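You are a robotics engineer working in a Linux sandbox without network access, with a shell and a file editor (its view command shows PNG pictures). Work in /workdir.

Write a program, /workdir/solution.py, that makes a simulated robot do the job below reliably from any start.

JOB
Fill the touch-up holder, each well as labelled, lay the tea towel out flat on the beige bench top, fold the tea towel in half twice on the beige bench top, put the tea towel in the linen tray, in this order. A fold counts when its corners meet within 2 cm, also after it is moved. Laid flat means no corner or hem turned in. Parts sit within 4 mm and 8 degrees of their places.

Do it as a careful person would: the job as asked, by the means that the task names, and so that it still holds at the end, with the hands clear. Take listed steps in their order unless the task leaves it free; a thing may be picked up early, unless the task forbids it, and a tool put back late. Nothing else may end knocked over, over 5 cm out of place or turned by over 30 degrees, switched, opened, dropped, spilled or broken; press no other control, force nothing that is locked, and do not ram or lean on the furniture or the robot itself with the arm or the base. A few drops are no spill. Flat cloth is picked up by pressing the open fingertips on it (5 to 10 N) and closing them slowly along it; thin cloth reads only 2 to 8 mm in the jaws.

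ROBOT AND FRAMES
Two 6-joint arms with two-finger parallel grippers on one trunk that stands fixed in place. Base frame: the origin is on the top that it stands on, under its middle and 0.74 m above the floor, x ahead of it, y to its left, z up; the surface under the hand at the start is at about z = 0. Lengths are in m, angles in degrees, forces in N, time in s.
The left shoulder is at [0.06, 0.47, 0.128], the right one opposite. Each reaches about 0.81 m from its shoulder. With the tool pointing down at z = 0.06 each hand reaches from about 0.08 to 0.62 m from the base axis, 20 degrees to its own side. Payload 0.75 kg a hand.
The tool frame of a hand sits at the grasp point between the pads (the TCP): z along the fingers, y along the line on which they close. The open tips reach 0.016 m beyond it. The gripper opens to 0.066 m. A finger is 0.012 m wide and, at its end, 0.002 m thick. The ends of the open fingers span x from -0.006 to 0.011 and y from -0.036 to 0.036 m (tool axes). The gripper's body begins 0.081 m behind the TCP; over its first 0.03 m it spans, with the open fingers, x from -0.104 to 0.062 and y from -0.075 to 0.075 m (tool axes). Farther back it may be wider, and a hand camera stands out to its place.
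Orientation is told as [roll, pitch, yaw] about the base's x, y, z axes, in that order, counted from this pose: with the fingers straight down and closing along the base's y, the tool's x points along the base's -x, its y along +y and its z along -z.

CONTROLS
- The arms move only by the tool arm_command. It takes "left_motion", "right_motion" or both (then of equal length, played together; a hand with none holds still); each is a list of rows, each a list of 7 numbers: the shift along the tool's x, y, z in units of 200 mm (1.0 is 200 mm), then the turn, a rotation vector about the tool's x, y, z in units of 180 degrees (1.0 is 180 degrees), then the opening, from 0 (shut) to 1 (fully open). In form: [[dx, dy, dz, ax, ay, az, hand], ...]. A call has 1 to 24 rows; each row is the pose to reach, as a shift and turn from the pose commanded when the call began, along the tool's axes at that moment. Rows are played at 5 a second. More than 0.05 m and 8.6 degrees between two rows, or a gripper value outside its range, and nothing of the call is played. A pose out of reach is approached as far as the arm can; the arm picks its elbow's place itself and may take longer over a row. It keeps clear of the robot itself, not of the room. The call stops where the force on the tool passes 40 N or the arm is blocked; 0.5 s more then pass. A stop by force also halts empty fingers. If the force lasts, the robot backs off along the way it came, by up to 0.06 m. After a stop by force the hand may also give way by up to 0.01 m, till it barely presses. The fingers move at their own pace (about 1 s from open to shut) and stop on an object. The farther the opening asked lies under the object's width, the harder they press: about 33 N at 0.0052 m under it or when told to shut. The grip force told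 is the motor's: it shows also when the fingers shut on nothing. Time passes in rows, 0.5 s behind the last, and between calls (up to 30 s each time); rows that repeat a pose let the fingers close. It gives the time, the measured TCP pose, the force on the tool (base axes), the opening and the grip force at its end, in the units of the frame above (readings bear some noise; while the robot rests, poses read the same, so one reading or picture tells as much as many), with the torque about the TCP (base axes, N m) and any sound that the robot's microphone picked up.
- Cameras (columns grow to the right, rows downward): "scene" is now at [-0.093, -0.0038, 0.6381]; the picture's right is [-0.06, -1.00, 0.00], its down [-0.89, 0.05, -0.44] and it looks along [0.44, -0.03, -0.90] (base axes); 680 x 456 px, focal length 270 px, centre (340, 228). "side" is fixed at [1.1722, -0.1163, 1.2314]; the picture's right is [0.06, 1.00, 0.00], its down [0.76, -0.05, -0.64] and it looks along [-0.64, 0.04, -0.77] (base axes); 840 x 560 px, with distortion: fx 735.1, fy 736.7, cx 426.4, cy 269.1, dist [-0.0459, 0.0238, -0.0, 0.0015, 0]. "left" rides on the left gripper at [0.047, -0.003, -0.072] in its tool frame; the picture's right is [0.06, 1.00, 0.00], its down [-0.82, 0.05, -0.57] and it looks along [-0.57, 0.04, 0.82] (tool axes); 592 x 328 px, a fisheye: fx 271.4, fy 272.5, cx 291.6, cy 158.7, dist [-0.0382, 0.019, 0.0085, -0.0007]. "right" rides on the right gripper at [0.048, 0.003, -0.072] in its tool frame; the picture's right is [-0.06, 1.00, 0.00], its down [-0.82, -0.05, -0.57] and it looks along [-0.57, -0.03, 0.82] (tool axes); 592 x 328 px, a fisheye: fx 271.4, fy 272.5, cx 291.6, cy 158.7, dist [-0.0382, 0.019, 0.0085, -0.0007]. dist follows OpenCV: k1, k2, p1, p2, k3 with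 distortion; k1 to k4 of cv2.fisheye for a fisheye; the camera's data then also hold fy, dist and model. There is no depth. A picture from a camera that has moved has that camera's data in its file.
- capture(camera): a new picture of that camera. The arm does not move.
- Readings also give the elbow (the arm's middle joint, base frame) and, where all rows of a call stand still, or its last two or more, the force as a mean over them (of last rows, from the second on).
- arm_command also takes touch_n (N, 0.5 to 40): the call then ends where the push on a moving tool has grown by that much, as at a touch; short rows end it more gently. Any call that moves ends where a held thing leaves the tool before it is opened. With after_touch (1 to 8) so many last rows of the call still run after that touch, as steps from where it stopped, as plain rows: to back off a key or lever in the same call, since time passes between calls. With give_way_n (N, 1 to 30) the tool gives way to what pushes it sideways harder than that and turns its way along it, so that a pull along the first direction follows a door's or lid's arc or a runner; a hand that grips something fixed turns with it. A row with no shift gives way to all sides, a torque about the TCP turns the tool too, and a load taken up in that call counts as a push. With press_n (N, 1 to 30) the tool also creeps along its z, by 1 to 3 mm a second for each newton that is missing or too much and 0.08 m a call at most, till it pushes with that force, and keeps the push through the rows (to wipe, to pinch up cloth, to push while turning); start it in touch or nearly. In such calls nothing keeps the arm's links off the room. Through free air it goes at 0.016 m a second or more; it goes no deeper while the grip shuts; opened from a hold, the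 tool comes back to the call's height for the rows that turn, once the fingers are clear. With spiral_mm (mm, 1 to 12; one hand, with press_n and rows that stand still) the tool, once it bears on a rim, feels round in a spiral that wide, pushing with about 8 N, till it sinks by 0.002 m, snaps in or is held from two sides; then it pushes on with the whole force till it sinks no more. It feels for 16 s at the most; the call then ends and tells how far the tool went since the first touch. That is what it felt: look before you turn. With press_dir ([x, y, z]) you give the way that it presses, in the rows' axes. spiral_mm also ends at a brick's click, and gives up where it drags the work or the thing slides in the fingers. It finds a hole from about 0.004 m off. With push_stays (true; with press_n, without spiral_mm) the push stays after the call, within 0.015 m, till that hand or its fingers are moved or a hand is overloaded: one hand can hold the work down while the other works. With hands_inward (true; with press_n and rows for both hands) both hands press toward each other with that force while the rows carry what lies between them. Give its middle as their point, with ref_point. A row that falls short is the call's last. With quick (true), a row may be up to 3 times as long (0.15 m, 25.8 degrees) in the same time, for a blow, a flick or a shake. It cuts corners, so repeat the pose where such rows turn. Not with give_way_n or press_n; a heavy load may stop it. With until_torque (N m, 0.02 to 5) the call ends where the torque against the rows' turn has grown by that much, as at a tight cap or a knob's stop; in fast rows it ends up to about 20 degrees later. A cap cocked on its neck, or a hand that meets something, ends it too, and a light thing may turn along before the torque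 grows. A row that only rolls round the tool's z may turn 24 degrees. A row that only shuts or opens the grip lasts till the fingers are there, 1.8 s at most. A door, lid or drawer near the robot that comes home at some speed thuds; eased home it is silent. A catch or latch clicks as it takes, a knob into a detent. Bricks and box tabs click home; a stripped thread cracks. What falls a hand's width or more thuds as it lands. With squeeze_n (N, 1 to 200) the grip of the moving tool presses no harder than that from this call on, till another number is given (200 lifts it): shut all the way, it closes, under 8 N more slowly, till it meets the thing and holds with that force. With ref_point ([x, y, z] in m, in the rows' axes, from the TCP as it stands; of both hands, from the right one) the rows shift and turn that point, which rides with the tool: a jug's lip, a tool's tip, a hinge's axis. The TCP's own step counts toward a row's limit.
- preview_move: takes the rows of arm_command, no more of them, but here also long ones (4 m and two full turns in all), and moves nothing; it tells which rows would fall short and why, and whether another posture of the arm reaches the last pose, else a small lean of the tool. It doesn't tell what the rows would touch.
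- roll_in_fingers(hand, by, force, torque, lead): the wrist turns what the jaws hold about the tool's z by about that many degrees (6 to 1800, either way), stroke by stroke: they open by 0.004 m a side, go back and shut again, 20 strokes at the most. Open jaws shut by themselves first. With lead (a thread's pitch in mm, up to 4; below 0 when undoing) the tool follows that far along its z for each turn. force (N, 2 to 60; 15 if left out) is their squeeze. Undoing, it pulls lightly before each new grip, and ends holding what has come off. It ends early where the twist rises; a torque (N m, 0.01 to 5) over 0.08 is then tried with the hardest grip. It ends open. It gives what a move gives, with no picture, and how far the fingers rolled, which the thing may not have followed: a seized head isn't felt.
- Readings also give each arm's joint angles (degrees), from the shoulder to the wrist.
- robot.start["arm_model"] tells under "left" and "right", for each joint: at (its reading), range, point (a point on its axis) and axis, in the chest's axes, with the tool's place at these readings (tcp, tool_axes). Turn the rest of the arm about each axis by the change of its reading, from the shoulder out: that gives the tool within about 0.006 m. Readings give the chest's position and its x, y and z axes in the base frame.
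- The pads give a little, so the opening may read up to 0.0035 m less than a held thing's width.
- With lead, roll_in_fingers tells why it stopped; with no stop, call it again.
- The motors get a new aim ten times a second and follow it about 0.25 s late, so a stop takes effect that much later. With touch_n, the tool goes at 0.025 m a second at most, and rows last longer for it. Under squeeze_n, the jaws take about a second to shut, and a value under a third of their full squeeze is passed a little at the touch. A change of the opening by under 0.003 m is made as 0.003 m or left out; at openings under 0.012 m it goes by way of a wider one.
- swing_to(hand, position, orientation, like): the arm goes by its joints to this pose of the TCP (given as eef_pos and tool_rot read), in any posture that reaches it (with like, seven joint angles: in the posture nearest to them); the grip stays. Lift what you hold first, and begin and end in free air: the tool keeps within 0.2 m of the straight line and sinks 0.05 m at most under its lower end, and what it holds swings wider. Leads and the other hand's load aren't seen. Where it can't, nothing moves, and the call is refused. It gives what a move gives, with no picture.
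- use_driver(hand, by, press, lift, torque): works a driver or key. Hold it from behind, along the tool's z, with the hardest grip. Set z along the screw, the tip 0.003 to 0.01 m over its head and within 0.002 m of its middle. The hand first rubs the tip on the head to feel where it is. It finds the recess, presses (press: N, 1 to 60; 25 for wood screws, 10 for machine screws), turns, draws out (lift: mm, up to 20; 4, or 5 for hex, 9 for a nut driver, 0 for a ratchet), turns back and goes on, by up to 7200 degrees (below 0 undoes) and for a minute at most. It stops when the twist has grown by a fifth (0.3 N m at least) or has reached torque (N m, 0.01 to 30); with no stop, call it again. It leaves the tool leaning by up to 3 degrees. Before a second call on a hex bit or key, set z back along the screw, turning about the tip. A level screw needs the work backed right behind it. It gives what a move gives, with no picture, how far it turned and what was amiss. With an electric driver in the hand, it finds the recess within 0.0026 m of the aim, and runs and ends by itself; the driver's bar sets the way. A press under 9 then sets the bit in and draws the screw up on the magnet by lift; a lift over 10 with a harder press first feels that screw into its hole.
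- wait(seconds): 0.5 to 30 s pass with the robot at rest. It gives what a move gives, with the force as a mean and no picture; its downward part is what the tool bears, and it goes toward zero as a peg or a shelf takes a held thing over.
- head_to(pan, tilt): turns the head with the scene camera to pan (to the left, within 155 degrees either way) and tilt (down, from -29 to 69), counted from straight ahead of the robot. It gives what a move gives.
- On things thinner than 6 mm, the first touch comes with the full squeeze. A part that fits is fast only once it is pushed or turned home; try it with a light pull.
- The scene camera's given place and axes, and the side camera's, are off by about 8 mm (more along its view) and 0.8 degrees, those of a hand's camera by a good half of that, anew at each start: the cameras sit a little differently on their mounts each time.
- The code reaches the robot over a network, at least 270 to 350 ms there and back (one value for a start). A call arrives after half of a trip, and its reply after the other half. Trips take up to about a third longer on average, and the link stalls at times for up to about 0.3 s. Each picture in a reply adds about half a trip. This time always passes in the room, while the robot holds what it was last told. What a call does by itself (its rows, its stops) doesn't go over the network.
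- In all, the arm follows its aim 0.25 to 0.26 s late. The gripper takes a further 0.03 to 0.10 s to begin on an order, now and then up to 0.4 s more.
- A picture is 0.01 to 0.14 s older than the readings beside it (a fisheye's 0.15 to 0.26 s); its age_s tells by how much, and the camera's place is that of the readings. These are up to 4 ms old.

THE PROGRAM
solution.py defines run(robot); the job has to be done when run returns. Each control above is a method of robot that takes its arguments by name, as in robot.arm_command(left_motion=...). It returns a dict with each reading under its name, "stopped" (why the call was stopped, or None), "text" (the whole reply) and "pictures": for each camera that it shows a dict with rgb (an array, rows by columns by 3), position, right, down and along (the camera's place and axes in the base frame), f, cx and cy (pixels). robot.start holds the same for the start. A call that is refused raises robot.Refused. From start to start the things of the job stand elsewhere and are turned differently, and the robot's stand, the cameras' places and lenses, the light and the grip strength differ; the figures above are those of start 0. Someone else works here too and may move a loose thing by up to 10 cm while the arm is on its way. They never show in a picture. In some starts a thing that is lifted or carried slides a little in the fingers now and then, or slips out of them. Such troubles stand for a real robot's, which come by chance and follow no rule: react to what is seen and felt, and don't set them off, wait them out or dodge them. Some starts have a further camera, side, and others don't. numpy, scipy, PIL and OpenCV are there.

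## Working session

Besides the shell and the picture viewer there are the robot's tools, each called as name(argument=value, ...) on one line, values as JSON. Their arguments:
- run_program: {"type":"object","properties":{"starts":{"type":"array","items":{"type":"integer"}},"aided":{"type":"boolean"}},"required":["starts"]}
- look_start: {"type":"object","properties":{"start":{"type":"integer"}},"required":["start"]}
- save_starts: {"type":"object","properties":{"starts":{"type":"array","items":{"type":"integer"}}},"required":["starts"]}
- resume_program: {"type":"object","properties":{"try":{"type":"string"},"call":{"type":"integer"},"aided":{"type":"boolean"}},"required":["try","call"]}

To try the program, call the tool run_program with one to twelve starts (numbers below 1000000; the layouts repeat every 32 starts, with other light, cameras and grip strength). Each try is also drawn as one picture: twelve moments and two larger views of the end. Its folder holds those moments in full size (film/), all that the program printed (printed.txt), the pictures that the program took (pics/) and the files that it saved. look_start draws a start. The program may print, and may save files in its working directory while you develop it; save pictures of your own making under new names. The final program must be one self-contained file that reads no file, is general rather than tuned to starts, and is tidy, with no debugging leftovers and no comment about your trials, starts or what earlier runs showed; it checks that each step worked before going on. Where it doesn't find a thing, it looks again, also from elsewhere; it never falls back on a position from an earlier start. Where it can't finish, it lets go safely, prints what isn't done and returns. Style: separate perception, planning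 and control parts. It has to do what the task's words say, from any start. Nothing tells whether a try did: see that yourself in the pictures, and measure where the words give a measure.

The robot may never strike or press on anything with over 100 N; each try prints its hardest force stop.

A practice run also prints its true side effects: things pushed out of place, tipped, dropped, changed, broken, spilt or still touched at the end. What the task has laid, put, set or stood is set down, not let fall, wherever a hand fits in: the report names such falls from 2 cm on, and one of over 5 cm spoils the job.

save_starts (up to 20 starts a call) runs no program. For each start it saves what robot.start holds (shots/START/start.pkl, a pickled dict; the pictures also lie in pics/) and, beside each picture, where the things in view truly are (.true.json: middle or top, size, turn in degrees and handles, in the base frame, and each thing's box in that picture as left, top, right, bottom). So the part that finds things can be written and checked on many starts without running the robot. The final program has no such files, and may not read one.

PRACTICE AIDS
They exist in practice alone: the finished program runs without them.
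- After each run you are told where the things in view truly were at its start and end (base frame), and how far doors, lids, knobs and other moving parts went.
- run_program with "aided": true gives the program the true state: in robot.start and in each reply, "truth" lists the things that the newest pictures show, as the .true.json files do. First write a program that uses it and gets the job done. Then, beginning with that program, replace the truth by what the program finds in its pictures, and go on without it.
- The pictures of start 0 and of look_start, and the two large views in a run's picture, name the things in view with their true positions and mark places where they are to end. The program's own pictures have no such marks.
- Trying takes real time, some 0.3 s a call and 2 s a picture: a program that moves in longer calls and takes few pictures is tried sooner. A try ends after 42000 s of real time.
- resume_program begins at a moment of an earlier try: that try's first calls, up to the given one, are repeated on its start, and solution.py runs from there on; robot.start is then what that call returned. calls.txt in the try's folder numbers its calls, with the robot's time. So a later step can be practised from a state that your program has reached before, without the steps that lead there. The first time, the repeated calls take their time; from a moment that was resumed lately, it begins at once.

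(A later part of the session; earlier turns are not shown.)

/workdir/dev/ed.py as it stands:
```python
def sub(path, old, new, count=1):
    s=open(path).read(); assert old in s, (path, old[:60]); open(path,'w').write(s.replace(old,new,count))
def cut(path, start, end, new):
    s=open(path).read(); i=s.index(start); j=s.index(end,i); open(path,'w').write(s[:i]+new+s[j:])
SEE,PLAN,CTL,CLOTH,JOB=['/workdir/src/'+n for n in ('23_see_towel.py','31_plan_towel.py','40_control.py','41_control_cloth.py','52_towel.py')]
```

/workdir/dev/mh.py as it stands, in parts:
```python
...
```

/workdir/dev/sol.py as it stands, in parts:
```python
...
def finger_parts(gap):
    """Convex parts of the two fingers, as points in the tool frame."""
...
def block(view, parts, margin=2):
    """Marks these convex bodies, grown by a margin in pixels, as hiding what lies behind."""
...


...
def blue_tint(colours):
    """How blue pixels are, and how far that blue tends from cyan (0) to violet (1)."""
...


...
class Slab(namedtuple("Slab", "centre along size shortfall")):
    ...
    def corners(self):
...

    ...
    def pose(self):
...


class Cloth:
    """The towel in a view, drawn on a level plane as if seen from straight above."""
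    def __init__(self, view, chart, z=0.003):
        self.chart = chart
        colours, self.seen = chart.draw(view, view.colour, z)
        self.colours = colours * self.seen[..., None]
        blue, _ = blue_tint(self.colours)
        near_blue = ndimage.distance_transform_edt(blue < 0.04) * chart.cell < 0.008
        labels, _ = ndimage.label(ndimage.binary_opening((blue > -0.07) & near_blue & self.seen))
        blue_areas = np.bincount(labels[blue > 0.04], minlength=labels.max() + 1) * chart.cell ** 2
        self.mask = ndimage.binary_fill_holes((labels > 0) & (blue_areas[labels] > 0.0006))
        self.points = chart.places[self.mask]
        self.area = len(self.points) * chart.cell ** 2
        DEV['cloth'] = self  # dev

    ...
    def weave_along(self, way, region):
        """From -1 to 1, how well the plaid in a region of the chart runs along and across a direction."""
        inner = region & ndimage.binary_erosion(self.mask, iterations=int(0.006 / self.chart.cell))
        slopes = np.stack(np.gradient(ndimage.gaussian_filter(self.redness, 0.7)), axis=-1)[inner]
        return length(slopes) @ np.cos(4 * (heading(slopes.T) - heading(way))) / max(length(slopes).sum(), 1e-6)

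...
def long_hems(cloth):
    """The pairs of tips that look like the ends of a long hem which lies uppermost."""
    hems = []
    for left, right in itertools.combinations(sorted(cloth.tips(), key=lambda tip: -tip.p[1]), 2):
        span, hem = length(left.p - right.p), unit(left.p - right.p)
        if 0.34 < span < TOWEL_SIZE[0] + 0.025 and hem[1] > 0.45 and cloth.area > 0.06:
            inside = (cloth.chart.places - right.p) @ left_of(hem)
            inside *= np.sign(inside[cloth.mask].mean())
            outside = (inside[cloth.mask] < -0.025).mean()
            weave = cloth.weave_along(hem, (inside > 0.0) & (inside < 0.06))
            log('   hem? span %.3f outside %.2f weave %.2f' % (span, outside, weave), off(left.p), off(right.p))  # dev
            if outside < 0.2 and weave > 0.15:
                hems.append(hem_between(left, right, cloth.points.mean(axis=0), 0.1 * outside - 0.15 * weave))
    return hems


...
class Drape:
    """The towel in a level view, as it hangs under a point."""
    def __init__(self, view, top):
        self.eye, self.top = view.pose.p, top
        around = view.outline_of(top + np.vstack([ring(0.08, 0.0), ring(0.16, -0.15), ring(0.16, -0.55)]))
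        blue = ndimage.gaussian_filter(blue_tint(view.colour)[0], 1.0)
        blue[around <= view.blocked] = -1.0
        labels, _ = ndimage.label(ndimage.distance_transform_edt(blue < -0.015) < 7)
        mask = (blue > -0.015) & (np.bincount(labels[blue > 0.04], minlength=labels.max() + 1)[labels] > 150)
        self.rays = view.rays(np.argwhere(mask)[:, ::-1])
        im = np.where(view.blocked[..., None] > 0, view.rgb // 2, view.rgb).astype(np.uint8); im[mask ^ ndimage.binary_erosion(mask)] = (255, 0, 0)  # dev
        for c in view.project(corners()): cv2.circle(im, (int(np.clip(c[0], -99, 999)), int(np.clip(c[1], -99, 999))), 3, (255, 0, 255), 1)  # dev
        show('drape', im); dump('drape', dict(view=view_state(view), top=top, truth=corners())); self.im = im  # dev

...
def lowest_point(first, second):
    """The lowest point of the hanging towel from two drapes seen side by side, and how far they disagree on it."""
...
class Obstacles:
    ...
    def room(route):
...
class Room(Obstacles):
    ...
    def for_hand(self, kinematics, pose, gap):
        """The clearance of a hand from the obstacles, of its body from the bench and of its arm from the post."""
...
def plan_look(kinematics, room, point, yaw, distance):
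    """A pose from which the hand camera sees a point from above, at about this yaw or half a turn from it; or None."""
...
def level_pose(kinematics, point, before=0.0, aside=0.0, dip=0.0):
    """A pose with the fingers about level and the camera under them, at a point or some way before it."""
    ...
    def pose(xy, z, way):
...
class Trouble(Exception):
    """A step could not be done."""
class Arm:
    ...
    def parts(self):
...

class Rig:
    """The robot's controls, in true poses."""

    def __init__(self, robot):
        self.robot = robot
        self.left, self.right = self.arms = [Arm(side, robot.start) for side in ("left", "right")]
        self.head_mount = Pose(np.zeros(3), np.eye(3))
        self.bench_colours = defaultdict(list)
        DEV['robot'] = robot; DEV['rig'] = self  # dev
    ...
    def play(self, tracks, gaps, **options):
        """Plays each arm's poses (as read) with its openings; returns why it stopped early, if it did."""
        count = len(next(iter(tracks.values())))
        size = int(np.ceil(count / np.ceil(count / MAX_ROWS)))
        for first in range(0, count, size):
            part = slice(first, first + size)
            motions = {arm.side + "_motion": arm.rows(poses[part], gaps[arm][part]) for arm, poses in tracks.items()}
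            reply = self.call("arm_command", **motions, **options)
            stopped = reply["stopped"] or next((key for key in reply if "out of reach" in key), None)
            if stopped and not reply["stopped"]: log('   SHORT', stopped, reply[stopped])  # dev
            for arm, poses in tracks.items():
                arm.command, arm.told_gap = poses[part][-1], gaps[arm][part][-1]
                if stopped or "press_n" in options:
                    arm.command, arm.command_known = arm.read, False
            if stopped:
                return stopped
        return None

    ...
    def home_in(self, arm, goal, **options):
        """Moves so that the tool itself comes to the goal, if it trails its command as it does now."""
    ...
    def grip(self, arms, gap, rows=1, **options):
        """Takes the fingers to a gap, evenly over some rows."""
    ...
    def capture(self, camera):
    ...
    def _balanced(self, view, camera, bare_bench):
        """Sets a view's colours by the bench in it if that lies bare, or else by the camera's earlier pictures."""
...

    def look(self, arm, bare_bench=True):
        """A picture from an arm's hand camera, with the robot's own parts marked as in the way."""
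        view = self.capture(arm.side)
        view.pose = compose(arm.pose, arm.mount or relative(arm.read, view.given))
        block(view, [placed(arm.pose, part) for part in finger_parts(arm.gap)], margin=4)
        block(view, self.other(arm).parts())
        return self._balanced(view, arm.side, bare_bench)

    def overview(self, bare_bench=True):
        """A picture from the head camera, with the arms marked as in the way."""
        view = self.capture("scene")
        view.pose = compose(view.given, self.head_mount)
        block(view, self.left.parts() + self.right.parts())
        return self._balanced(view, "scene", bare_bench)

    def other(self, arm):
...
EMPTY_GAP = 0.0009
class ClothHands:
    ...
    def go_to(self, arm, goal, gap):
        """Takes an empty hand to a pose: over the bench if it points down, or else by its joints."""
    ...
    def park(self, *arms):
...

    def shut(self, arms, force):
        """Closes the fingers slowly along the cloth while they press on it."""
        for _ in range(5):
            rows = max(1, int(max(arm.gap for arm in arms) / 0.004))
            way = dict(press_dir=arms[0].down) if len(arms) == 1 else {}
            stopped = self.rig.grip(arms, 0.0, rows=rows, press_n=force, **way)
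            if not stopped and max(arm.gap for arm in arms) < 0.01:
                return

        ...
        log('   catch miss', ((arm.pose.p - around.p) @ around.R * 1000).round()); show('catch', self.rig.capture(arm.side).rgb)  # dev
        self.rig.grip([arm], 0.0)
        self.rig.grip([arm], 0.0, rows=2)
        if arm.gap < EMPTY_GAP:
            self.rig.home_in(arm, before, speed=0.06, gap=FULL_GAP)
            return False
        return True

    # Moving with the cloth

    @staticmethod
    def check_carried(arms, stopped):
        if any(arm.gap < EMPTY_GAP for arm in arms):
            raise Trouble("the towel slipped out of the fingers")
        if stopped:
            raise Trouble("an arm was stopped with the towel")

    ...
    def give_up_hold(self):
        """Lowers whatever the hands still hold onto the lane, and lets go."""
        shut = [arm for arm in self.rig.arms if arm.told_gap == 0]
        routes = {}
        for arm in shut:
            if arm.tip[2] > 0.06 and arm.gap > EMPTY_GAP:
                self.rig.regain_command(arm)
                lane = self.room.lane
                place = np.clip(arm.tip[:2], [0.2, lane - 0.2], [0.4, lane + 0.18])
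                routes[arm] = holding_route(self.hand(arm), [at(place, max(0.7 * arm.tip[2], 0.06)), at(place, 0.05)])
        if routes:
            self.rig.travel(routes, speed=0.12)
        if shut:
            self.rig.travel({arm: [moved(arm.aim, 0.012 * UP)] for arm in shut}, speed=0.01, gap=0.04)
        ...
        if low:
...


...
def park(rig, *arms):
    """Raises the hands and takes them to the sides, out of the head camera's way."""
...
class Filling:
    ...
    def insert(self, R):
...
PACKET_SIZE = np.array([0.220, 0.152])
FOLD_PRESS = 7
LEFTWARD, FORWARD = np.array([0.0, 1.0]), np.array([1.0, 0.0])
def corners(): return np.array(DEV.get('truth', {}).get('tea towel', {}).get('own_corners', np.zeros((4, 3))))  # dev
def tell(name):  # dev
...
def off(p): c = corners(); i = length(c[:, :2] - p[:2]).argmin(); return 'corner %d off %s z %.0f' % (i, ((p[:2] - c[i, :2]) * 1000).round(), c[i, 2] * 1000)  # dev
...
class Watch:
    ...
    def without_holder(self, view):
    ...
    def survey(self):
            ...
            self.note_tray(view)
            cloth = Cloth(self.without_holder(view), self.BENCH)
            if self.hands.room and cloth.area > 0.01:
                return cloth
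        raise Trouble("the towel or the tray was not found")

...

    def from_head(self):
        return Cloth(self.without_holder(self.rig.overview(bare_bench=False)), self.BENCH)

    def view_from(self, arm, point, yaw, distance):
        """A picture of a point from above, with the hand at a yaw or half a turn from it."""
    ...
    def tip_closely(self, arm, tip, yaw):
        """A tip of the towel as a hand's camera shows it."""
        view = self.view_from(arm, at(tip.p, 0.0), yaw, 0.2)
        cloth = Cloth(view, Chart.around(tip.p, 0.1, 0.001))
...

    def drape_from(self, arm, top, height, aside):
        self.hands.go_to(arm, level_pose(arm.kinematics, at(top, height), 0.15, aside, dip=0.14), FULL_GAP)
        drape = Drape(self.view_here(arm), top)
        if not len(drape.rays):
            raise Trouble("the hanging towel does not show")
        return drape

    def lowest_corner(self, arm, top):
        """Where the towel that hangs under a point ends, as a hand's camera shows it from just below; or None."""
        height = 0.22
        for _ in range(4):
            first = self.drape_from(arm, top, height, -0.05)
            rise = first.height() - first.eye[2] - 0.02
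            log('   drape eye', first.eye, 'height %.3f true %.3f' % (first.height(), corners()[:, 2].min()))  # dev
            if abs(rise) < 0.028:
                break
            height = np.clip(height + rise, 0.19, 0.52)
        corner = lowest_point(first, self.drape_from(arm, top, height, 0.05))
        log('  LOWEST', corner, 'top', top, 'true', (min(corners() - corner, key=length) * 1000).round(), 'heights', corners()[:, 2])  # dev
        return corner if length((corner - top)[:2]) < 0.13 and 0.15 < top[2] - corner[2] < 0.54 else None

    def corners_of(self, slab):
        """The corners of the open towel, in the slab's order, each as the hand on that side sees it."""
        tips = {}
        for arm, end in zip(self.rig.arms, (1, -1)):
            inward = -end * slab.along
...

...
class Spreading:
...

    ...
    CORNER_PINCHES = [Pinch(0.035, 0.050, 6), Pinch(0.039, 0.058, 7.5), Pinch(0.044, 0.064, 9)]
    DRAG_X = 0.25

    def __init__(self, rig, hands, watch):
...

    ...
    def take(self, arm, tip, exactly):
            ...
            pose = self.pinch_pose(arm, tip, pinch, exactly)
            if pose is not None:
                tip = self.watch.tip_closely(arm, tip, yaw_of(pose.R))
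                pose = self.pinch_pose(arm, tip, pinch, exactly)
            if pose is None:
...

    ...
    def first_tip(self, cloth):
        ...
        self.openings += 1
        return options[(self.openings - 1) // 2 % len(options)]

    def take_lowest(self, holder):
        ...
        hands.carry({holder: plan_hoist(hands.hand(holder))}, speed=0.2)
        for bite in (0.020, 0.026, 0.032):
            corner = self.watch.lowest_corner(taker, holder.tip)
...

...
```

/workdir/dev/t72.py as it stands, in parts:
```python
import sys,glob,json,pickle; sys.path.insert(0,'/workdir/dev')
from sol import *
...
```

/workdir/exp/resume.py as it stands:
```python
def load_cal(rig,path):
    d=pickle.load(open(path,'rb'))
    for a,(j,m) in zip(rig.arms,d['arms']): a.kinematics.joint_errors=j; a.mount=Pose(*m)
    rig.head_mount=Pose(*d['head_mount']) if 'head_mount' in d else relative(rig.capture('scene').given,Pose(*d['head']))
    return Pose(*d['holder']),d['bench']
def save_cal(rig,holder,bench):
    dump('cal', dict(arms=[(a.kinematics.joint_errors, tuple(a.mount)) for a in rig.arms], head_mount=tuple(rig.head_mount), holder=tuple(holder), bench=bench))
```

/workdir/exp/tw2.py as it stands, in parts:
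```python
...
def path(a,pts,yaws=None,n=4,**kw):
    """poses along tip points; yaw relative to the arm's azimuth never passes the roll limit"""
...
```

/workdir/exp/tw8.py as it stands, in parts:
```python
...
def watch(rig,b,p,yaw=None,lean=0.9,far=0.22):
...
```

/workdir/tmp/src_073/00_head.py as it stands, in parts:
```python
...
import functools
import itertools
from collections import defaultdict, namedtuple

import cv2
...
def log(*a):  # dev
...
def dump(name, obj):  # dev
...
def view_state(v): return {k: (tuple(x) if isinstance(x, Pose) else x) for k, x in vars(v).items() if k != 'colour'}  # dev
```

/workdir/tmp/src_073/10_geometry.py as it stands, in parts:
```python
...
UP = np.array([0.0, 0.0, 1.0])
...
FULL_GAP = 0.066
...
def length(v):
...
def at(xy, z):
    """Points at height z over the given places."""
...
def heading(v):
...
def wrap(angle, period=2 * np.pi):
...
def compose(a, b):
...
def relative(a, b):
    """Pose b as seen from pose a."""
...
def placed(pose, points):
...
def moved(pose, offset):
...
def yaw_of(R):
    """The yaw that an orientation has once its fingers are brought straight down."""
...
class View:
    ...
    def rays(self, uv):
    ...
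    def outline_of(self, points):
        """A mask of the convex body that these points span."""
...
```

```bash
cd /workdir && cat exp/var.py; cat exp/r1.py; ls runs | tail -30 | tr '\n' ' '; sed -n '/STEP folds 1/,$p' runs/073_start3/log.txt | cut -c1-220 | grep -v " lay " | head -50
```

```text
exec(open('/workdir/exp/r1.py').read())
import fcntl
def variant():
    with open('/workdir/tmp/queue.txt','r+') as f:
        fcntl.flock(f,fcntl.LOCK_EX); lines=f.read().splitlines(); f.seek(0); f.truncate(); f.write('\n'.join(lines[1:])+'\n')
    v=eval('dict(%s)'%(lines[0] if lines else '')); log('VARIANT',lines[:1]); return v
exec(open('/workdir/exp/resume.py').read())
def resume(robot,cal,folds=0):
    rig=Rig(robot); holder,bench=load_cal(rig,cal); save_cal(rig,holder,bench)
    for a in rig.arms: a.told_gap=FULL_GAP if a.gap>0.02 else 0.0; rig.regain_command(a)
    rig.overview()
    stock=Stock([a.kinematics for a in rig.arms],holder,bench); stock.seated=set(KINDS)
    job=TowelJob(rig,stock); job.folds=folds
    return rig,job
070_start0 071_start10 071_start20 071_start3 071_start6 071_start7 071_start9 072_start6 073_start10 073_start20 073_start3 073_start7 073_start8 073_start9 074_start3 075_start3 076_start3 077_start3 078_start0 078_start1 078_start10 078_start11 078_start2 078_start20 078_start22 078_start3 078_start4 078_start7 078_start8 078_start9 [391 668] STEP folds 1 TRUE [[347, -303, 3], [347, -308, 1], [338, 127, 1], [341, 129, 3]] 01 5 32 4 03 432 12 435 02 430 13 437 open 0.51 top 0.006
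[391 668]   head size [442. 154.] shortfall 10 area 0.067 [ 0.269 -0.095] lane -0.091
[395 680]    stopped: stopped in row 1 (left hand): the force on the tool changed by as much as was asked; the commanded pose now lies on the row's line, as far along as the tool got
[397 684]    stopped: stopped in row 1 (right hand): the force on the tool changed by as much as was asked; the commanded pose now lies on the row's line, as far along as the tool got
[410 709] holder search [0.078 0.438 0.   ] 0.0 0.39795544743537903
[410 709]   holder fit [ 0.4 -2.4 -1.2] [ 0.01 -0.01  0.28] fits 7 of 104 hold 3.0
[410 709]   tray [ 0.35  -0.466  0.   ] -1.0 0.79
[410 709] STEP folds 1 TRUE [[528, 39, 3], [534, 38, 1], [97, 49, 1], [96, 51, 3]] 01 6 32 3 03 432 12 437 02 431 13 438 open 0.51 top 0.006
[410 709]   head size [445. 151.] shortfall 7 area 0.066 [ 0.3102 -0.0328] lane -0.091
[412 714] strip TRUE [[528, 39, 3], [534, 38, 1], [97, 49, 1], [96, 51, 3]] 01 6 32 3 03 432 12 437 02 431 13 438 open 0.51 top 0.006
[412 714]   size [436. 147.] shortfall 4 turn -2.5 [ 0.3132 -0.0304]
[412 714]    fold plan (30, 30) [ 0.178 -0.01 ] [array([ 25., -92.]), array([30., 88.])] room [0.022, 0.03] margin [0.2, 0.06]
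[415 721]   line left [-2.  6.]
[416 721]   line right [ 3.  -1.5]
[416 721]   true ends [array([-1.1,  6.5]), array([  6.1, 148.8])]
[418 726]    touch left miss 5.4 [ 5.2 -6.2 10.6]
[421 730]    touch left miss -0.6 [-0.8 -4.3 11.7]
[424 734]    level left 2.14/1.01/8 0.18/-0.64/8 0.19/0.13/9 at [0.3155 0.0181 0.0106]
[426 738]    stopped: stopped in row 1 (right hand): the force on the tool changed by as much as was asked; the commanded pose now lies on the row's line, as far along as the tool got
[426 738]    touch right miss -1.2 [1.3 2.  3.6]
[428 741]    level right -0.42/-1.41/4 -0.11/-0.28/10 at [ 0.3137 -0.086   0.0046]
[429 745]    stopped: stopped in row 10 (right hand): the held thing left the tool; the commanded pose is now the measured one
[430 747]   SHUT [0.0044, 0.0034]
[431 747] pinched TRUE [[505, 37, 3], [511, 35, 1], [118, 47, 1], [118, 48, 3]] 01 7 32 2 03 387 12 393 02 387 13 393 open 0.43 top 0.024
[434 752]   gaps [0.0044, 0.0034] [0.022418975633765038, 0.02113388255278692]
[440 763]    pull [0.095 0.099 0.103 0.105] [ 1.9  4.1  6.4 10.2] 0.0044 0.0034
[441 763] fold_hang TRUE [[491, 46, 15], [491, 41, 1], [478, 57, 1], [470, 57, 1]] 01 15 32 8 03 28 12 21 02 22 13 26 open 0.07 top 0.223
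[441 763]    tips [array([0.4779, 0.0419, 0.2113]), array([ 0.4829, -0.0633,  0.2111])] from left tip [197. 211. 211. 211.]
[454 780] fold_down TRUE [[362, 60, 6], [373, 55, 4], [367, 72, 2], [363, 74, 1]] 01 12 32 5 03 15 12 18 02 14 13 22 open 0.25 top 0.028
[461 799] holder search [0.078 0.432 0.   ] 0.0 0.3979794383049011
[461 799]   holder fit [ 1.3 -6.4 -3.4] [ 0.02 -0.02  0.68] fits 5 of 105 hold 2.0
[461 799]   tray [ 0.35  -0.466  0.   ] -1.0 0.79
[461 799] STEP folds 2 TRUE [[362, 60, 6], [373, 56, 4], [366, 73, 2], [362, 75, 1]] 01 12 32 5 03 16 12 18 02 14 13 22 open 0.27 top 0.015
[461 799]   head size [228. 164.] shortfall 14 area 0.035 [ 0.26  -0.012] lane -0.091
[463 804] packet TRUE [[362, 60, 6], [373, 56, 4], [366, 73, 2], [362, 75, 1]] 01 12 32 5 03 16 12 18 02 14 13 22 open 0.27 top 0.015
[463 804]   size [218. 159.] shortfall 11 turn -0.5 [ 0.2602 -0.0119]
[466 810]    stopped: stopped in row 1 (right hand): the force on the tool changed by as much as was asked; the commanded pose now lies on the row's line, as far along as the tool got
[474 823] holder search [0.078 0.438 0.   ] 0.0 0.3987780511379242
[474 823]   holder fit [ 0.4 -2.5 -1.4] [ 0.01 -0.01  0.29] fits 6 of 104 hold 3.0
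[474 823]   tray [ 0.35  -0.466  0.   ] -1.0 0.79
[474 823] STEP folds 2 TRUE [[481, -79, 6], [492, -82, 4], [485, -65, 2], [481, -63, 1]] 01 12 32 5 03 17 12 18 02 15 13 22 open 0.27 top 0.013
[474 823]   head size [228. 166.] shortfall 15 area 0.035 [ 0.378 -0.153] lane -0.091
[476 828] packet TRUE [[481, -79, 6], [492, -82, 4], [485, -65, 2], [481, -63, 1]] 01 12 32 5 03 17 12 18 02 15 13 22 open 0.27 top 0.013
[476 828]   size [219. 161.] shortfall 12 turn 0.3 [ 0.3794 -0.153 ]
[478 831]   tray [ 0.358 -0.468  0.   ] -1.0 0.52
[478 831]   tray by hand [ 8. -2.  0.] true [0.36, -0.465, 0.004] [ 0.358 -0.468  0.   ]
[481 839]    stopped: stopped in row 1 (right hand): the force on the tool changed by as much as was asked; the commanded pose now lies on the row's line, as far along as the tool got
[483 843]    under [-3.7 -5.3  1.7]
[485 847]   scooped 0.0041
[487 851] carry TRUE [[404, -86, 82], [404, -92, 65], [386, -85, 67], [375, -94, 67]] 01 18 32 14 03 34 12 19 02 23 13 29 open 0.07 top 0.288
```

```bash
cd /workdir && grep -A22 "tip right" runs/078_start2/log.txt | cut -c1-200 | head -30; sed -n '/^class Obstacles/,/^def grip_height/p' src/30_plan.py; sed -n '/^def parking_pose/,/^def calibration_poses/p;/^def arc/,/^def raised/p' src/30_plan.py; python3 dev/mh.py 078_start1,078_start7 2 620 0,400,0,700 diagonal
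```

```text
[44 78]   tip right [0.1885 0.1551] angle 112 corner 2 off [-188.  206.] z 1 head corner 2 off [-192.  198.] z 1
[48 89]    stopped: stopped in row 1 (right hand): the force on the tool changed by as much as was asked; the commanded pose now lies on the row's line, as far along as the tool got
[55 102]   TAKE right Pinch(inset=0.03, gap=0.05, press=7) gap 0.0123 lean 35
[59 114] TROUBLE the hanging towel does not show
[60 114] trouble TRUE [[368, -131, 1], [259, -165, 23], [376, -51, 1], [447, -143, 18]] 01 116 32 117 03 82 12 165 02 80 13 189 open 0.22 top 0.076
class Obstacles:
    """Upright columns and the holder, which a hand has to keep clear of."""

    def __init__(self, arms, holder, containers):
        self.holder = holder
        columns = [(0.0, 0.0, POST_RADIUS, 1.0), (0.0, 0.0, 0.06, 0.06)]
        for kinematics in arms:
            columns += [(*kinematics.shoulder[:2], *size) for size in ((FOOT_RADIUS, 0.09), (0.06, 0.18))]
        for kind, pose in containers.items():
            if stands(pose):
                columns += [(*pose.p[:2], radius, pose.p[2] + z + 0.002) for radius, z in profile(kind)[3::2]]
            else:
                along = placed(pose, np.linspace(0.1, 0.9, 5)[:, None] * kind.height * UP)
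                columns += [(x, y, kind.radius + 0.003, z + kind.radius) for x, y, z in along]
        self.columns = np.array(columns)

    def clearance(self, points):
        """The least distance of the points from any obstacle; below zero where they are inside one."""
        def distance(aside, above):
            return np.hypot(np.maximum(aside, 0), np.maximum(above, 0)) + np.minimum(np.maximum(aside, above), 0)

        columns = self.columns[length(self.columns[:, :2] - points[:, :2].mean(axis=0)) < 0.32]
        gaps = distance(length(points[:, None, :2] - columns[:, :2]) - columns[:, 2], points[:, 2:] - columns[:, 3])
        local = (points - self.holder.p) @ self.holder.R
        from_holder = distance((np.abs(local[:, :2]) - HOLDER_HALF).max(axis=1), local[:, 2] - HOLDER_TOP + 0.008)
        return min(gaps.min(initial=1.0), from_holder.min())


Grasp = namedtuple("Grasp", "pose gap clearance cost")
PAD_MIDDLE = np.array([0.003, 0.0, 0.0])
ENOUGH_CLEARANCE = 0.012
YAWS = np.radians(np.arange(-160, 161, 10))


def grip_height(kind):
def parking_pose(kinematics):
    return Pose(np.array([0.31, kinematics.shoulder[1] * 1.03, 0.25]), pointing_down(0.0))


def looking_at(point, R, distance):
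    """The tool pose from which the hand camera sees a point ahead of the fingertips."""
    return Pose(point - R @ (CAMERA_PLACE + distance * CLEAR_SIGHT), R)


def calibration_poses(kinematics, point, count):
def arc(kinematics, start, goal, pieces=6, roll_delay=1.0):
    """Poses from start to goal along which the joints and the height change evenly; the roll may lag or lead."""
    first, last = kinematics.inverse(start), kinematics.inverse(goal)
    powers = np.array([1, 1, 1, 1, 1, roll_delay])
    return [raised(kinematics.forward(first + t ** powers * (last - first)), start.p[2] + t * (goal.p[2] - start.p[2]))
            for t in np.linspace(0, 1, pieces + 1)[1:-1]] + [goal]


def raised(pose, z):
2
```

```bash
cd /workdir && ls runs/078_start2/ runs/078_start2/film; sed -n 48,60p runs/078_start2/calls.txt | cut -c1-260; python3 - <<'E'
import cv2,glob,numpy as np
ims=[cv2.imread(f) for r in (1,7) for f in glob.glob('/workdir/runs/078_start%d/v*diagonal*'%r)]
ims=[cv2.resize(i[60:300,130:480],None,fx=2,fy=2,interpolation=cv2.INTER_CUBIC) for i in ims]
b=[cv2.imread(f) for f in sorted(glob.glob('/workdir/runs/078_start2/v*tip*')+glob.glob('/workdir/runs/078_start2/v*trouble*')+glob.glob('/workdir/runs/078_start2/v*survey*'))]
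b=np.hstack([cv2.resize(x,(int(x.shape[1]*330/x.shape[0]),330)) for x in b]); a=np.hstack(ims)
W=max(a.shape[1],b.shape[1]); pad=lambda x:np.pad(x,((0,0),(0,W-x.shape[1]),(0,0)))
cv2.imwrite('/workdir/tmp/a.png',np.vstack([pad(a),pad(b)]))
E
```

```text
runs/078_start2/:
calls.txt
d0059_drape.pkl
film
film.png
log.txt
pics
printed.txt
solution.py
v0009_cal.jpg
v0011_cal.jpg
v0013_cal.jpg
v0015_cal.jpg
v0017_cal.jpg
v0019_cal.jpg
v0021_cal.jpg
v0026_cal.jpg
v0028_cal.jpg
v0030_cal.jpg
v0032_cal.jpg
v0034_cal.jpg
v0036_cal.jpg
v0038_cal.jpg
v0042_survey.jpg
v0044_tip_right.jpg
v0059_drape.jpg
v0060_trouble_side.jpg

runs/078_start2/film:
00_0s.png
01_7s.png
02_20s.png
03_33s.png
04_46s.png
05_59s.png
06_70s.png
07_78s.png
08_93s.png
09_106s.png
10_122s.png
11_135s.png
48 89.3 s arm_command
49 93.4 s arm_command
50 94.9 s arm_command
51 96.4 s arm_command
52 97.9 s arm_command
53 99.4 s arm_command
54 101.0 s arm_command
55 102.1 s swing_to
56 105.7 s arm_command
57 109.0 s arm_command
58 113.8 s arm_command
59 114.2 s capture
60 114.8 s capture
```

View /workdir/tmp/a.png

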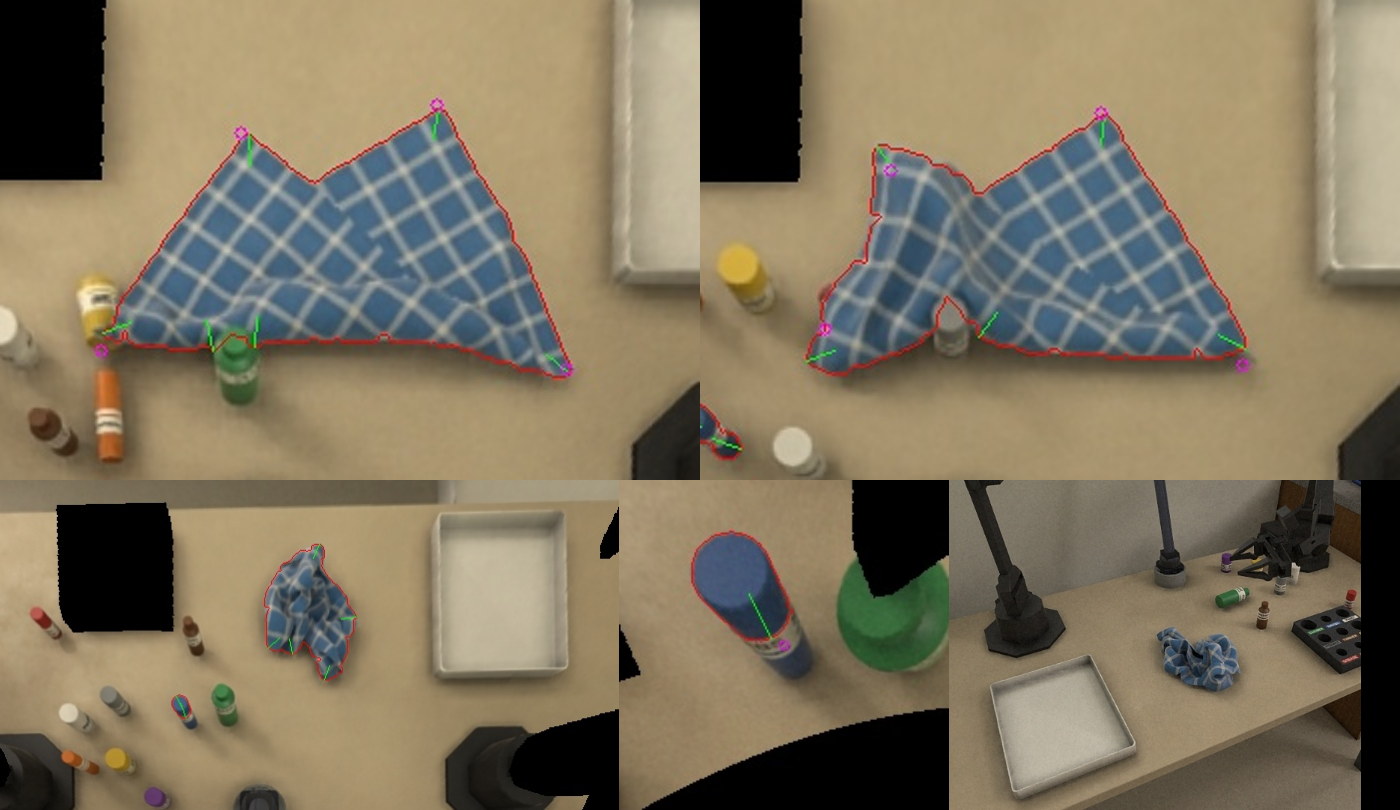

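```bash
cd /workdir && cp -r src tmp/src_078 && cat > tmp/e1.py <<'E'
import sys; sys.path.insert(0,'/workdir/dev')
from ed import *
# perception
sub(SEE,"""        blue_areas = np.bincount(labels[blue > 0.04], minlength=labels.max() + 1) * chart.cell ** 2
        self.mask = ndimage.binary_fill_holes((labels > 0) & (blue_areas[labels] > 0.0006))
""","""        blue_areas = np.bincount(labels[(blue > 0.04) & (labels > 0)], minlength=labels.max() + 1) * chart.cell ** 2
        self.mask = ndimage.binary_fill_holes(blue_areas[labels] > max(0.0006, 0.15 * blue_areas.max()))
""")
cut(SEE,"        return length(slopes) @ np.cos(4","\n\n","""        weights = length(slopes) ** 2
        return weights @ np.cos(4 * (heading(slopes.T) - heading(way))) / max(weights.sum(), 1e-9)""")
cut(SEE,"            weave = cloth.weave_along(hem,","                hems.append(","""            midway = np.abs((cloth.chart.places - right.p) @ hem - span / 2) < 0.25 * span
            weave = cloth.weave_along(hem, midway & (inside > 0.005) & (inside < 0.06))
            log('   hem? span %.3f outside %.2f weave %.2f' % (span, outside, weave), off(left.p), off(right.p))  # dev
            if outside < 0.27 and weave > 0.15:
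""")
cut(SEE,"        around = view.outline_of(top","        labels, _ = ndimage.label(ndimage.distance","""        rays = view.rays(np.stack(np.indices(view.blocked.shape)[::-1], axis=-1))
        toward = np.abs(wrap(heading(rays.T).T - heading(top - self.eye))) < 0.66
        blue = np.where(toward & (view.blocked == 0), ndimage.gaussian_filter(blue_tint(view.colour)[0], 1.0), -1.0)
""")
sub(SEE,"        self.rays = view.rays(np.argwhere(mask)[:, ::-1])\n","        self.rays = rays[mask]\n")
# control
cut(CTL,"    def look(self, arm, bare_bench=True):","    def overview",'''    def glance(self, arm, bare_bench):
        """A picture from an arm's hand camera, with its own fingers marked as in the way."""
        view = self.capture(arm.side)
        view.pose = compose(arm.pose, arm.mount or relative(arm.read, view.given))
        block(view, [placed(arm.pose, part) for part in finger_parts(arm.gap)], margin=4)
        return self._balanced(view, arm.side, bare_bench)

    def look(self, arm, bare_bench=True):
        """The same with the other arm marked too."""
        view = self.glance(arm, bare_bench)
        block(view, self.other(arm).parts())
        return view

''')
cut(CTL,"            stopped = reply[\"stopped\"] or next(","            if stopped:\n                return stopped",'''            short = shortfall_in(reply)
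            stopped = reply["stopped"] or ("out of reach" if short > 0.012 else None)
            if short: log('   SHORT', [v for k, v in reply.items() if 'out of reach' in k])  # dev
            for arm, poses in tracks.items():
                arm.command, arm.told_gap = poses[part][-1], gaps[arm][part][-1]
                arm.command_known &= not short
                if stopped or "press_n" in options:
                    arm.command, arm.command_known = arm.read, False
''')
sub(CTL,"class Rig:",'''def shortfall_in(reply):
    """The most by which a row of a call was out of reach; nil if none was."""
    notes = [str(value) for key, value in reply.items() if "out of reach" in key]
    return max([1e-4 * len(notes), *map(float, re.findall(r"short by ([\\d.]+) m", " ".join(notes)))])


class Rig:''')
sub('/workdir/src/00_head.py',"import itertools\n","import itertools\nimport re\n")
cut(CLOTH,"    def shut(self, arms, force):","    # Moving with the cloth",'''    def shut(self, arms, force, lead=0.0):
        """Closes the fingers slowly along the cloth while they press on it, those of a second hand some way ahead."""
        for _ in range(5):
            course = np.arange(arms[0].gap + lead - 0.004, -0.004, -0.004) if arms[0].gap > 0.004 else np.zeros(1)
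            gaps = {arm: np.clip(course - ahead, 0.0, arm.gap) for arm, ahead in zip(arms, (0.0, lead))}
            way = dict(press_dir=arms[0].down) if len(arms) == 1 else {}
            stopped = self.rig.play({arm: [arm.command] * len(course) for arm in arms}, gaps, press_n=force, **way)
            if not stopped and max(arm.gap for arm in arms) < 0.01:
                return

    def catch(self, arm, corner, bite):
        """Comes up round a hanging corner and shuts on it; backs off open if that took nothing."""
        under, around = (level_pose(arm.kinematics, corner + height * UP) for height in (-0.02, bite))
        before = moved(under, -0.1 * under.R[:, 2])
        if min(self.room.for_hand(arm.kinematics, pose, FULL_GAP) for pose in (before, under)) < 0.02:
            return False
        for goal, speed in ((before, 0.2), (under, 0.12), (around, 0.08), (around, 0.08)):
            self.rig.home_in(arm, goal, speed=speed)
        log('   catch miss', ((arm.pose.p - around.p) @ around.R * 1000).round())  # dev
        self.rig.grip([arm], 0.0)
        self.rig.grip([arm], 0.0, rows=2)
        if arm.gap < EMPTY_GAP:
            self.rig.grip([arm], FULL_GAP)
            self.rig.home_in(arm, before, speed=0.15)
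            return False
        return True

''')
# job
cut(JOB,"    def drape_from(self","    def corners_of",'''    def drape_from(self, arm, top, height, aside):
        self.hands.go_to(arm, level_pose(arm.kinematics, at(top, height), 0.15, aside, dip=0.14), FULL_GAP)
        drape = Drape(self.rig.glance(arm, bare_bench=False), top)
        if not len(drape.rays):
            raise Trouble("the hanging towel does not show")
        return drape

    def lowest_corner(self, arm, top):
        """Where the towel that hangs under a point ends, by two views from just below that end; or None."""
        height, earlier = 0.22, None
        for aside in (-0.05, 0.05, -0.04, 0.04, -0.05):
            drape = self.drape_from(arm, top, height, aside)
            rise = drape.height() - drape.eye[2] - 0.018
            log('   drape eye', drape.eye, 'height %.3f true %.3f' % (drape.height(), corners()[:, 2].min()))  # dev
            if abs(rise) > 0.026:
                drape = None
            elif earlier:
                corner, miss = lowest_point(earlier, drape)
                log('  LOWEST', corner, 'miss %.0f' % (miss * 1000), 'top', top, 'true', (min(corners() - corner, key=length) * 1000).round(), 'heights', corners()[:, 2])  # dev
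                if miss < 0.007 and length((corner - top)[:2]) < 0.13 and 0.15 < top[2] - corner[2] < 0.54:
                    return corner
            height, earlier = np.clip(height + rise, 0.17, 0.54), drape
        return None

''')
sub(JOB,"for bite in (0.020, 0.026, 0.032):","for bite in (0.022, 0.027, 0.032):")
sub(JOB,"    DRAG_X = 0.25\n","")
sub(JOB,"options[(self.openings - 1) // 2 % len(options)]","options[(self.openings - 1) % len(options) % 3]")
sub(JOB,"""            if pose is not None:
                tip = self.watch.tip_closely(arm, tip, yaw_of(pose.R))
""","""            if pose and plan_look(arm.kinematics, hands.room, at(tip.p, 0.0), yaw_of(pose.R), TIP_DISTANCE):
                tip = self.watch.tip_closely(arm, tip, yaw_of(pose.R))
""")
sub(JOB,"at(tip.p, 0.0), yaw, 0.2)","at(tip.p, 0.0), yaw, TIP_DISTANCE)")
sub(JOB,"FOLD_PRESS = 7\n","FOLD_PRESS = 7\nTIP_DISTANCE = 0.2\n")
sub(JOB,"""            cloth = Cloth(self.without_holder(view), self.BENCH)
            if self.hands.room""","""            cloth = Cloth(self.without_holder(view), self.BENCH)
            dump('survey', dict(view=view_state(view), colour=view.colour.astype(np.float16), truth=corners()))  # dev
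            if self.hands.room""")
sub(JOB,'''    def from_head(self):
        return Cloth(self.without_holder(self.rig.overview(bare_bench=False)), self.BENCH)

''','')
sub(CLOTH,"""        routes = {}
        for arm in shut:
""","""        routes = {}
        self.park(*(arm for arm in self.rig.arms if shut and arm not in shut and arm.tip[2] > 0.1))
        for arm in shut:
""")
E
python3 tmp/e1.py; grep -n "from_head" src/*.py; sed -n '/^class View/,$p' src/10_geometry.py; sed -n '/^def heading/,/^def direction/p' src/10_geometry.py; grep -h SHORT runs/07[38]*/log.txt | cut -c1-330 | head
```

```text
class View:
    """A picture with the lens and the pose of the camera that took it."""

    def __init__(self, picture):
        self.rgb = np.asarray(picture["rgb"])
        u, _, v = np.linalg.svd(np.array([picture["right"], picture["down"], picture["along"]], float).T)
        self.given = self.pose = Pose(np.array(picture["position"], float), u @ v)
        self.focal = np.array([picture["f"], picture.get("fy", picture["f"])], float)
        self.centre = np.array([picture["cx"], picture["cy"]], float)
        self.fisheye = np.array(picture["dist"], float) if picture.get("model") == "fisheye" else None
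        self.blocked = np.zeros(self.rgb.shape[:2], np.uint8)
        if self.fisheye is not None:
            rows, cols = np.indices(self.blocked.shape)
            self.blocked[np.hypot(cols - self.centre[0], rows - self.centre[1]) > 0.48 * self.rgb.shape[1]] = 1

    def _bend(self, angle):
        return 1 + np.polyval(np.append(self.fisheye[::-1], 0.0), angle ** 2)

    def pixels(self, local):
        if self.fisheye is None:
            return local[..., :2] / np.maximum(local[..., 2:], 1e-3) * self.focal + self.centre
        radius = np.maximum(length(local[..., :2]), 1e-9)
        angle = np.minimum(np.arctan2(radius, local[..., 2]), 1.5)
        return local[..., :2] * (angle * self._bend(angle) / radius)[..., None] * self.focal + self.centre

    def project(self, points):
        return self.pixels((np.asarray(points, float) - self.pose.p) @ self.pose.R)

    def local_rays(self, uv):
        m = (np.asarray(uv, float) - self.centre) / self.focal
        if self.fisheye is None:
            return unit(at(m, 1.0))
        angle = bent = np.maximum(length(m), 1e-9)
        for _ in range(8):
            angle = bent / self._bend(angle)
        return at(m * (np.sin(angle) / bent)[..., None], np.cos(angle))

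    def rays(self, uv):
        return self.local_rays(uv) @ self.pose.R.T

    def on_level(self, uv, z):
        """Where the rays through these pixels meet the level plane at height z."""
        rays = self.rays(uv)
        return self.pose.p + rays * ((z - self.pose.p[2]) / np.minimum(rays[..., 2], -1e-3))[..., None]

    def sample(self, image, uv, outside=0.0):
        """Values of an image of this view's size at pixel positions of any shape."""
        uv = np.asarray(uv, np.float32)
        flat = uv.reshape(-1, 2)
        grid = np.resize(flat, (len(flat) // 1024 + 1, 1024, 2))
        values = cv2.remap(image, grid, None, cv2.INTER_LINEAR, borderValue=(outside,) * 4)
        return values.reshape((-1,) + image.shape[2:])[:len(flat)].reshape(uv.shape[:-1] + image.shape[2:])

    def sees(self, uv):
        return self.sample(self.blocked.astype(np.float32), uv, outside=1.0) < 0.01

    def outline_of(self, points):
        """A mask of the convex body that these points span."""
        mask = np.zeros_like(self.blocked)
        points = np.asarray(points, float).reshape(-1, 3)
        points = points[(points - self.pose.p) @ self.pose.R[:, 2] > 0.005]
        if len(points) > 2:
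            hull = cv2.convexHull(np.round(np.clip(self.project(points), -2000, 2000) * 8).astype(np.int32))
            cv2.fillConvexPoly(mask, hull, 1, shift=3)
        return mask
def heading(v):
    return np.arctan2(v[1], v[0])


def direction(angle):
[413 705]    SHORT left hand out of reach, approached as far as the arm can row 2 (row 2: the arm is stretched; short by 0.005 m and 2.0 degrees)
[462 811]    SHORT left hand out of reach, approached as far as the arm can row 2 (row 2: the arm is stretched; short by 0.004 m and 2.0 degrees)
[461 844]    SHORT left hand out of reach, approached as far as the arm can row 4 (row 4: the arm is stretched; short by 0.009 m and 0.0 degrees)
[384 657]    SHORT left hand out of reach, approached as far as the arm can row 4 (row 4: the arm is stretched; short by 0.007 m and 3.0 degrees)
[103 168]    SHORT left hand out of reach, approached as far as the arm can row 1 (row 1: the arm is stretched; short by 0.012 m and 0.0 degrees)
[90 157]    SHORT left hand out of reach, approached as far as the arm can row 2 (row 2: joint 5 at its end (1 is at the shoulder); short by 0.019 m and 0.0 degrees)
[113 188]    SHORT left hand out of reach, approached as far as the arm can row 11 (row 11: the arm would meet the other arm; short by 0.009 m and 0.0 degrees)
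[76 137]    SHORT left hand out of reach, approached as far as the arm can row 2 (row 2: joint 5 at its end (1 is at the shoulder); short by 0.007 m and 0.0 degrees)
```

```bash
cd /workdir && for r in runs/07[3-7]*; do echo $r; grep -h "touch .* miss\|   level\|SHUT" $r/log.txt | awk '/touch/{p=1} p{print} /SHUT/{p=0}' | sed 's/^\[[0-9]* //;s/  */ /g' | cut -c1-130 | tail -n 14; done 2>/dev/null | head -90
```

```text
runs/073_start10
921] touch left miss -0.6 [-0.5 -1.1 0.1]
922] level left -0.22/0.50/4 at [0.3636 0.0913 0.001 ]
926] touch right miss -2.9 [2.8 1.8 2.9]
932] touch right miss -0.6 [0.6 0.1 3.2]
937] level right -1.33/-1.51/12 -0.24/0.97/5 -0.24/-0.85/11 -0.24/0.10/8 at [ 0.3788 -0.3033 0.0037]
947] SHUT [0.0027, 0.0025]
1048] touch left miss 1.8 [ 1.3 -3.8 3.5]
1051] level left 1.36/1.69/4 0.45/0.20/9 at [0.3263 0.0353 0.0041]
1054] touch right miss -2.7 [2.8 0.2 4.6]
1060] touch right miss -0.0 [0.1 0.8 4.7]
1063] level right -0.63/-1.49/5 -0.25/-0.43/11 at [ 0.2997 -0.0771 0.0058]
1072] SHUT [0.0025, 0.005]
runs/073_start20
runs/073_start3
596] touch left miss 1.0 [ 1. -0.9 6.2]
598] level left 0.84/1.25/12 0.26/-0.39/4 at [0.38 0.0979 0.0077]
602] touch right miss -2.5 [2.5 1. 1. ]
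608] touch right miss 1.0 [-1. 0.5 0.9]
614] level right -1.11/-1.20/11 0.10/0.70/7 -0.20/-0.79/13 -0.20/0.30/7 at [ 0.3732 -0.2969 0.0017]
623] SHUT [0.0027, 0.0024]
726] touch left miss 5.4 [ 5.2 -6.2 10.6]
730] touch left miss -0.6 [-0.8 -4.3 11.7]
734] level left 2.14/1.01/8 0.18/-0.64/8 0.19/0.13/9 at [0.3155 0.0181 0.0106]
738] touch right miss -1.2 [1.3 2. 3.6]
741] level right -0.42/-1.41/4 -0.11/-0.28/10 at [ 0.3137 -0.086 0.0046]
747] SHUT [0.0044, 0.0034]
runs/073_start7
runs/073_start8
runs/073_start9
runs/074_start3
682] touch right miss 0.3 [1. 0.3 1.1]
691] level right 0.67/1.45/11 0.08/-0.90/4 0.57/1.32/16 0.27/-0.93/4 0.47/1.18/11 0.37/0.31/8 at [ 0.2749 -0.0923 0.0018]
696] SHUT 0.0031 [ 0.2751 -0.0912 0.0017]
runs/075_start3
682] touch right miss 0.6 [0.4 0.6 1.1]
689] level right 1.17/1.39/19 -0.02/-0.26/5 0.28/0.99/14 -0.32/-1.29/9 -0.03/-0.12/13 at [ 0.2747 -0.0911 0.0017]
695] SHUT 0.0031 [ 0.2751 -0.0892 0.0017]
runs/076_start3
682] touch right miss 1.4 [1.3 1.4 1. ]
692] level right 0.67/1.39/12 -0.43/-0.41/0 0.07/0.58/7 -0.33/-1.26/5 -0.33/-0.97/7 -0.33/-0.91/7 0.07/0.60/9 at [ 0.2755 -0.0904 
697] SHUT 0.0041 [ 0.2749 -0.0906 0.0019]
runs/077_start3
682] touch right miss 1.2 [1. 1.2 1.1]
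688] level right 0.74/1.45/13 0.04/-0.74/2 0.43/1.29/13 0.33/0.37/7 at [ 0.2494 -0.0883 0.0018]
692] SHUT 0.0037 [ 0.2493 -0.0858 0.002 ]
```

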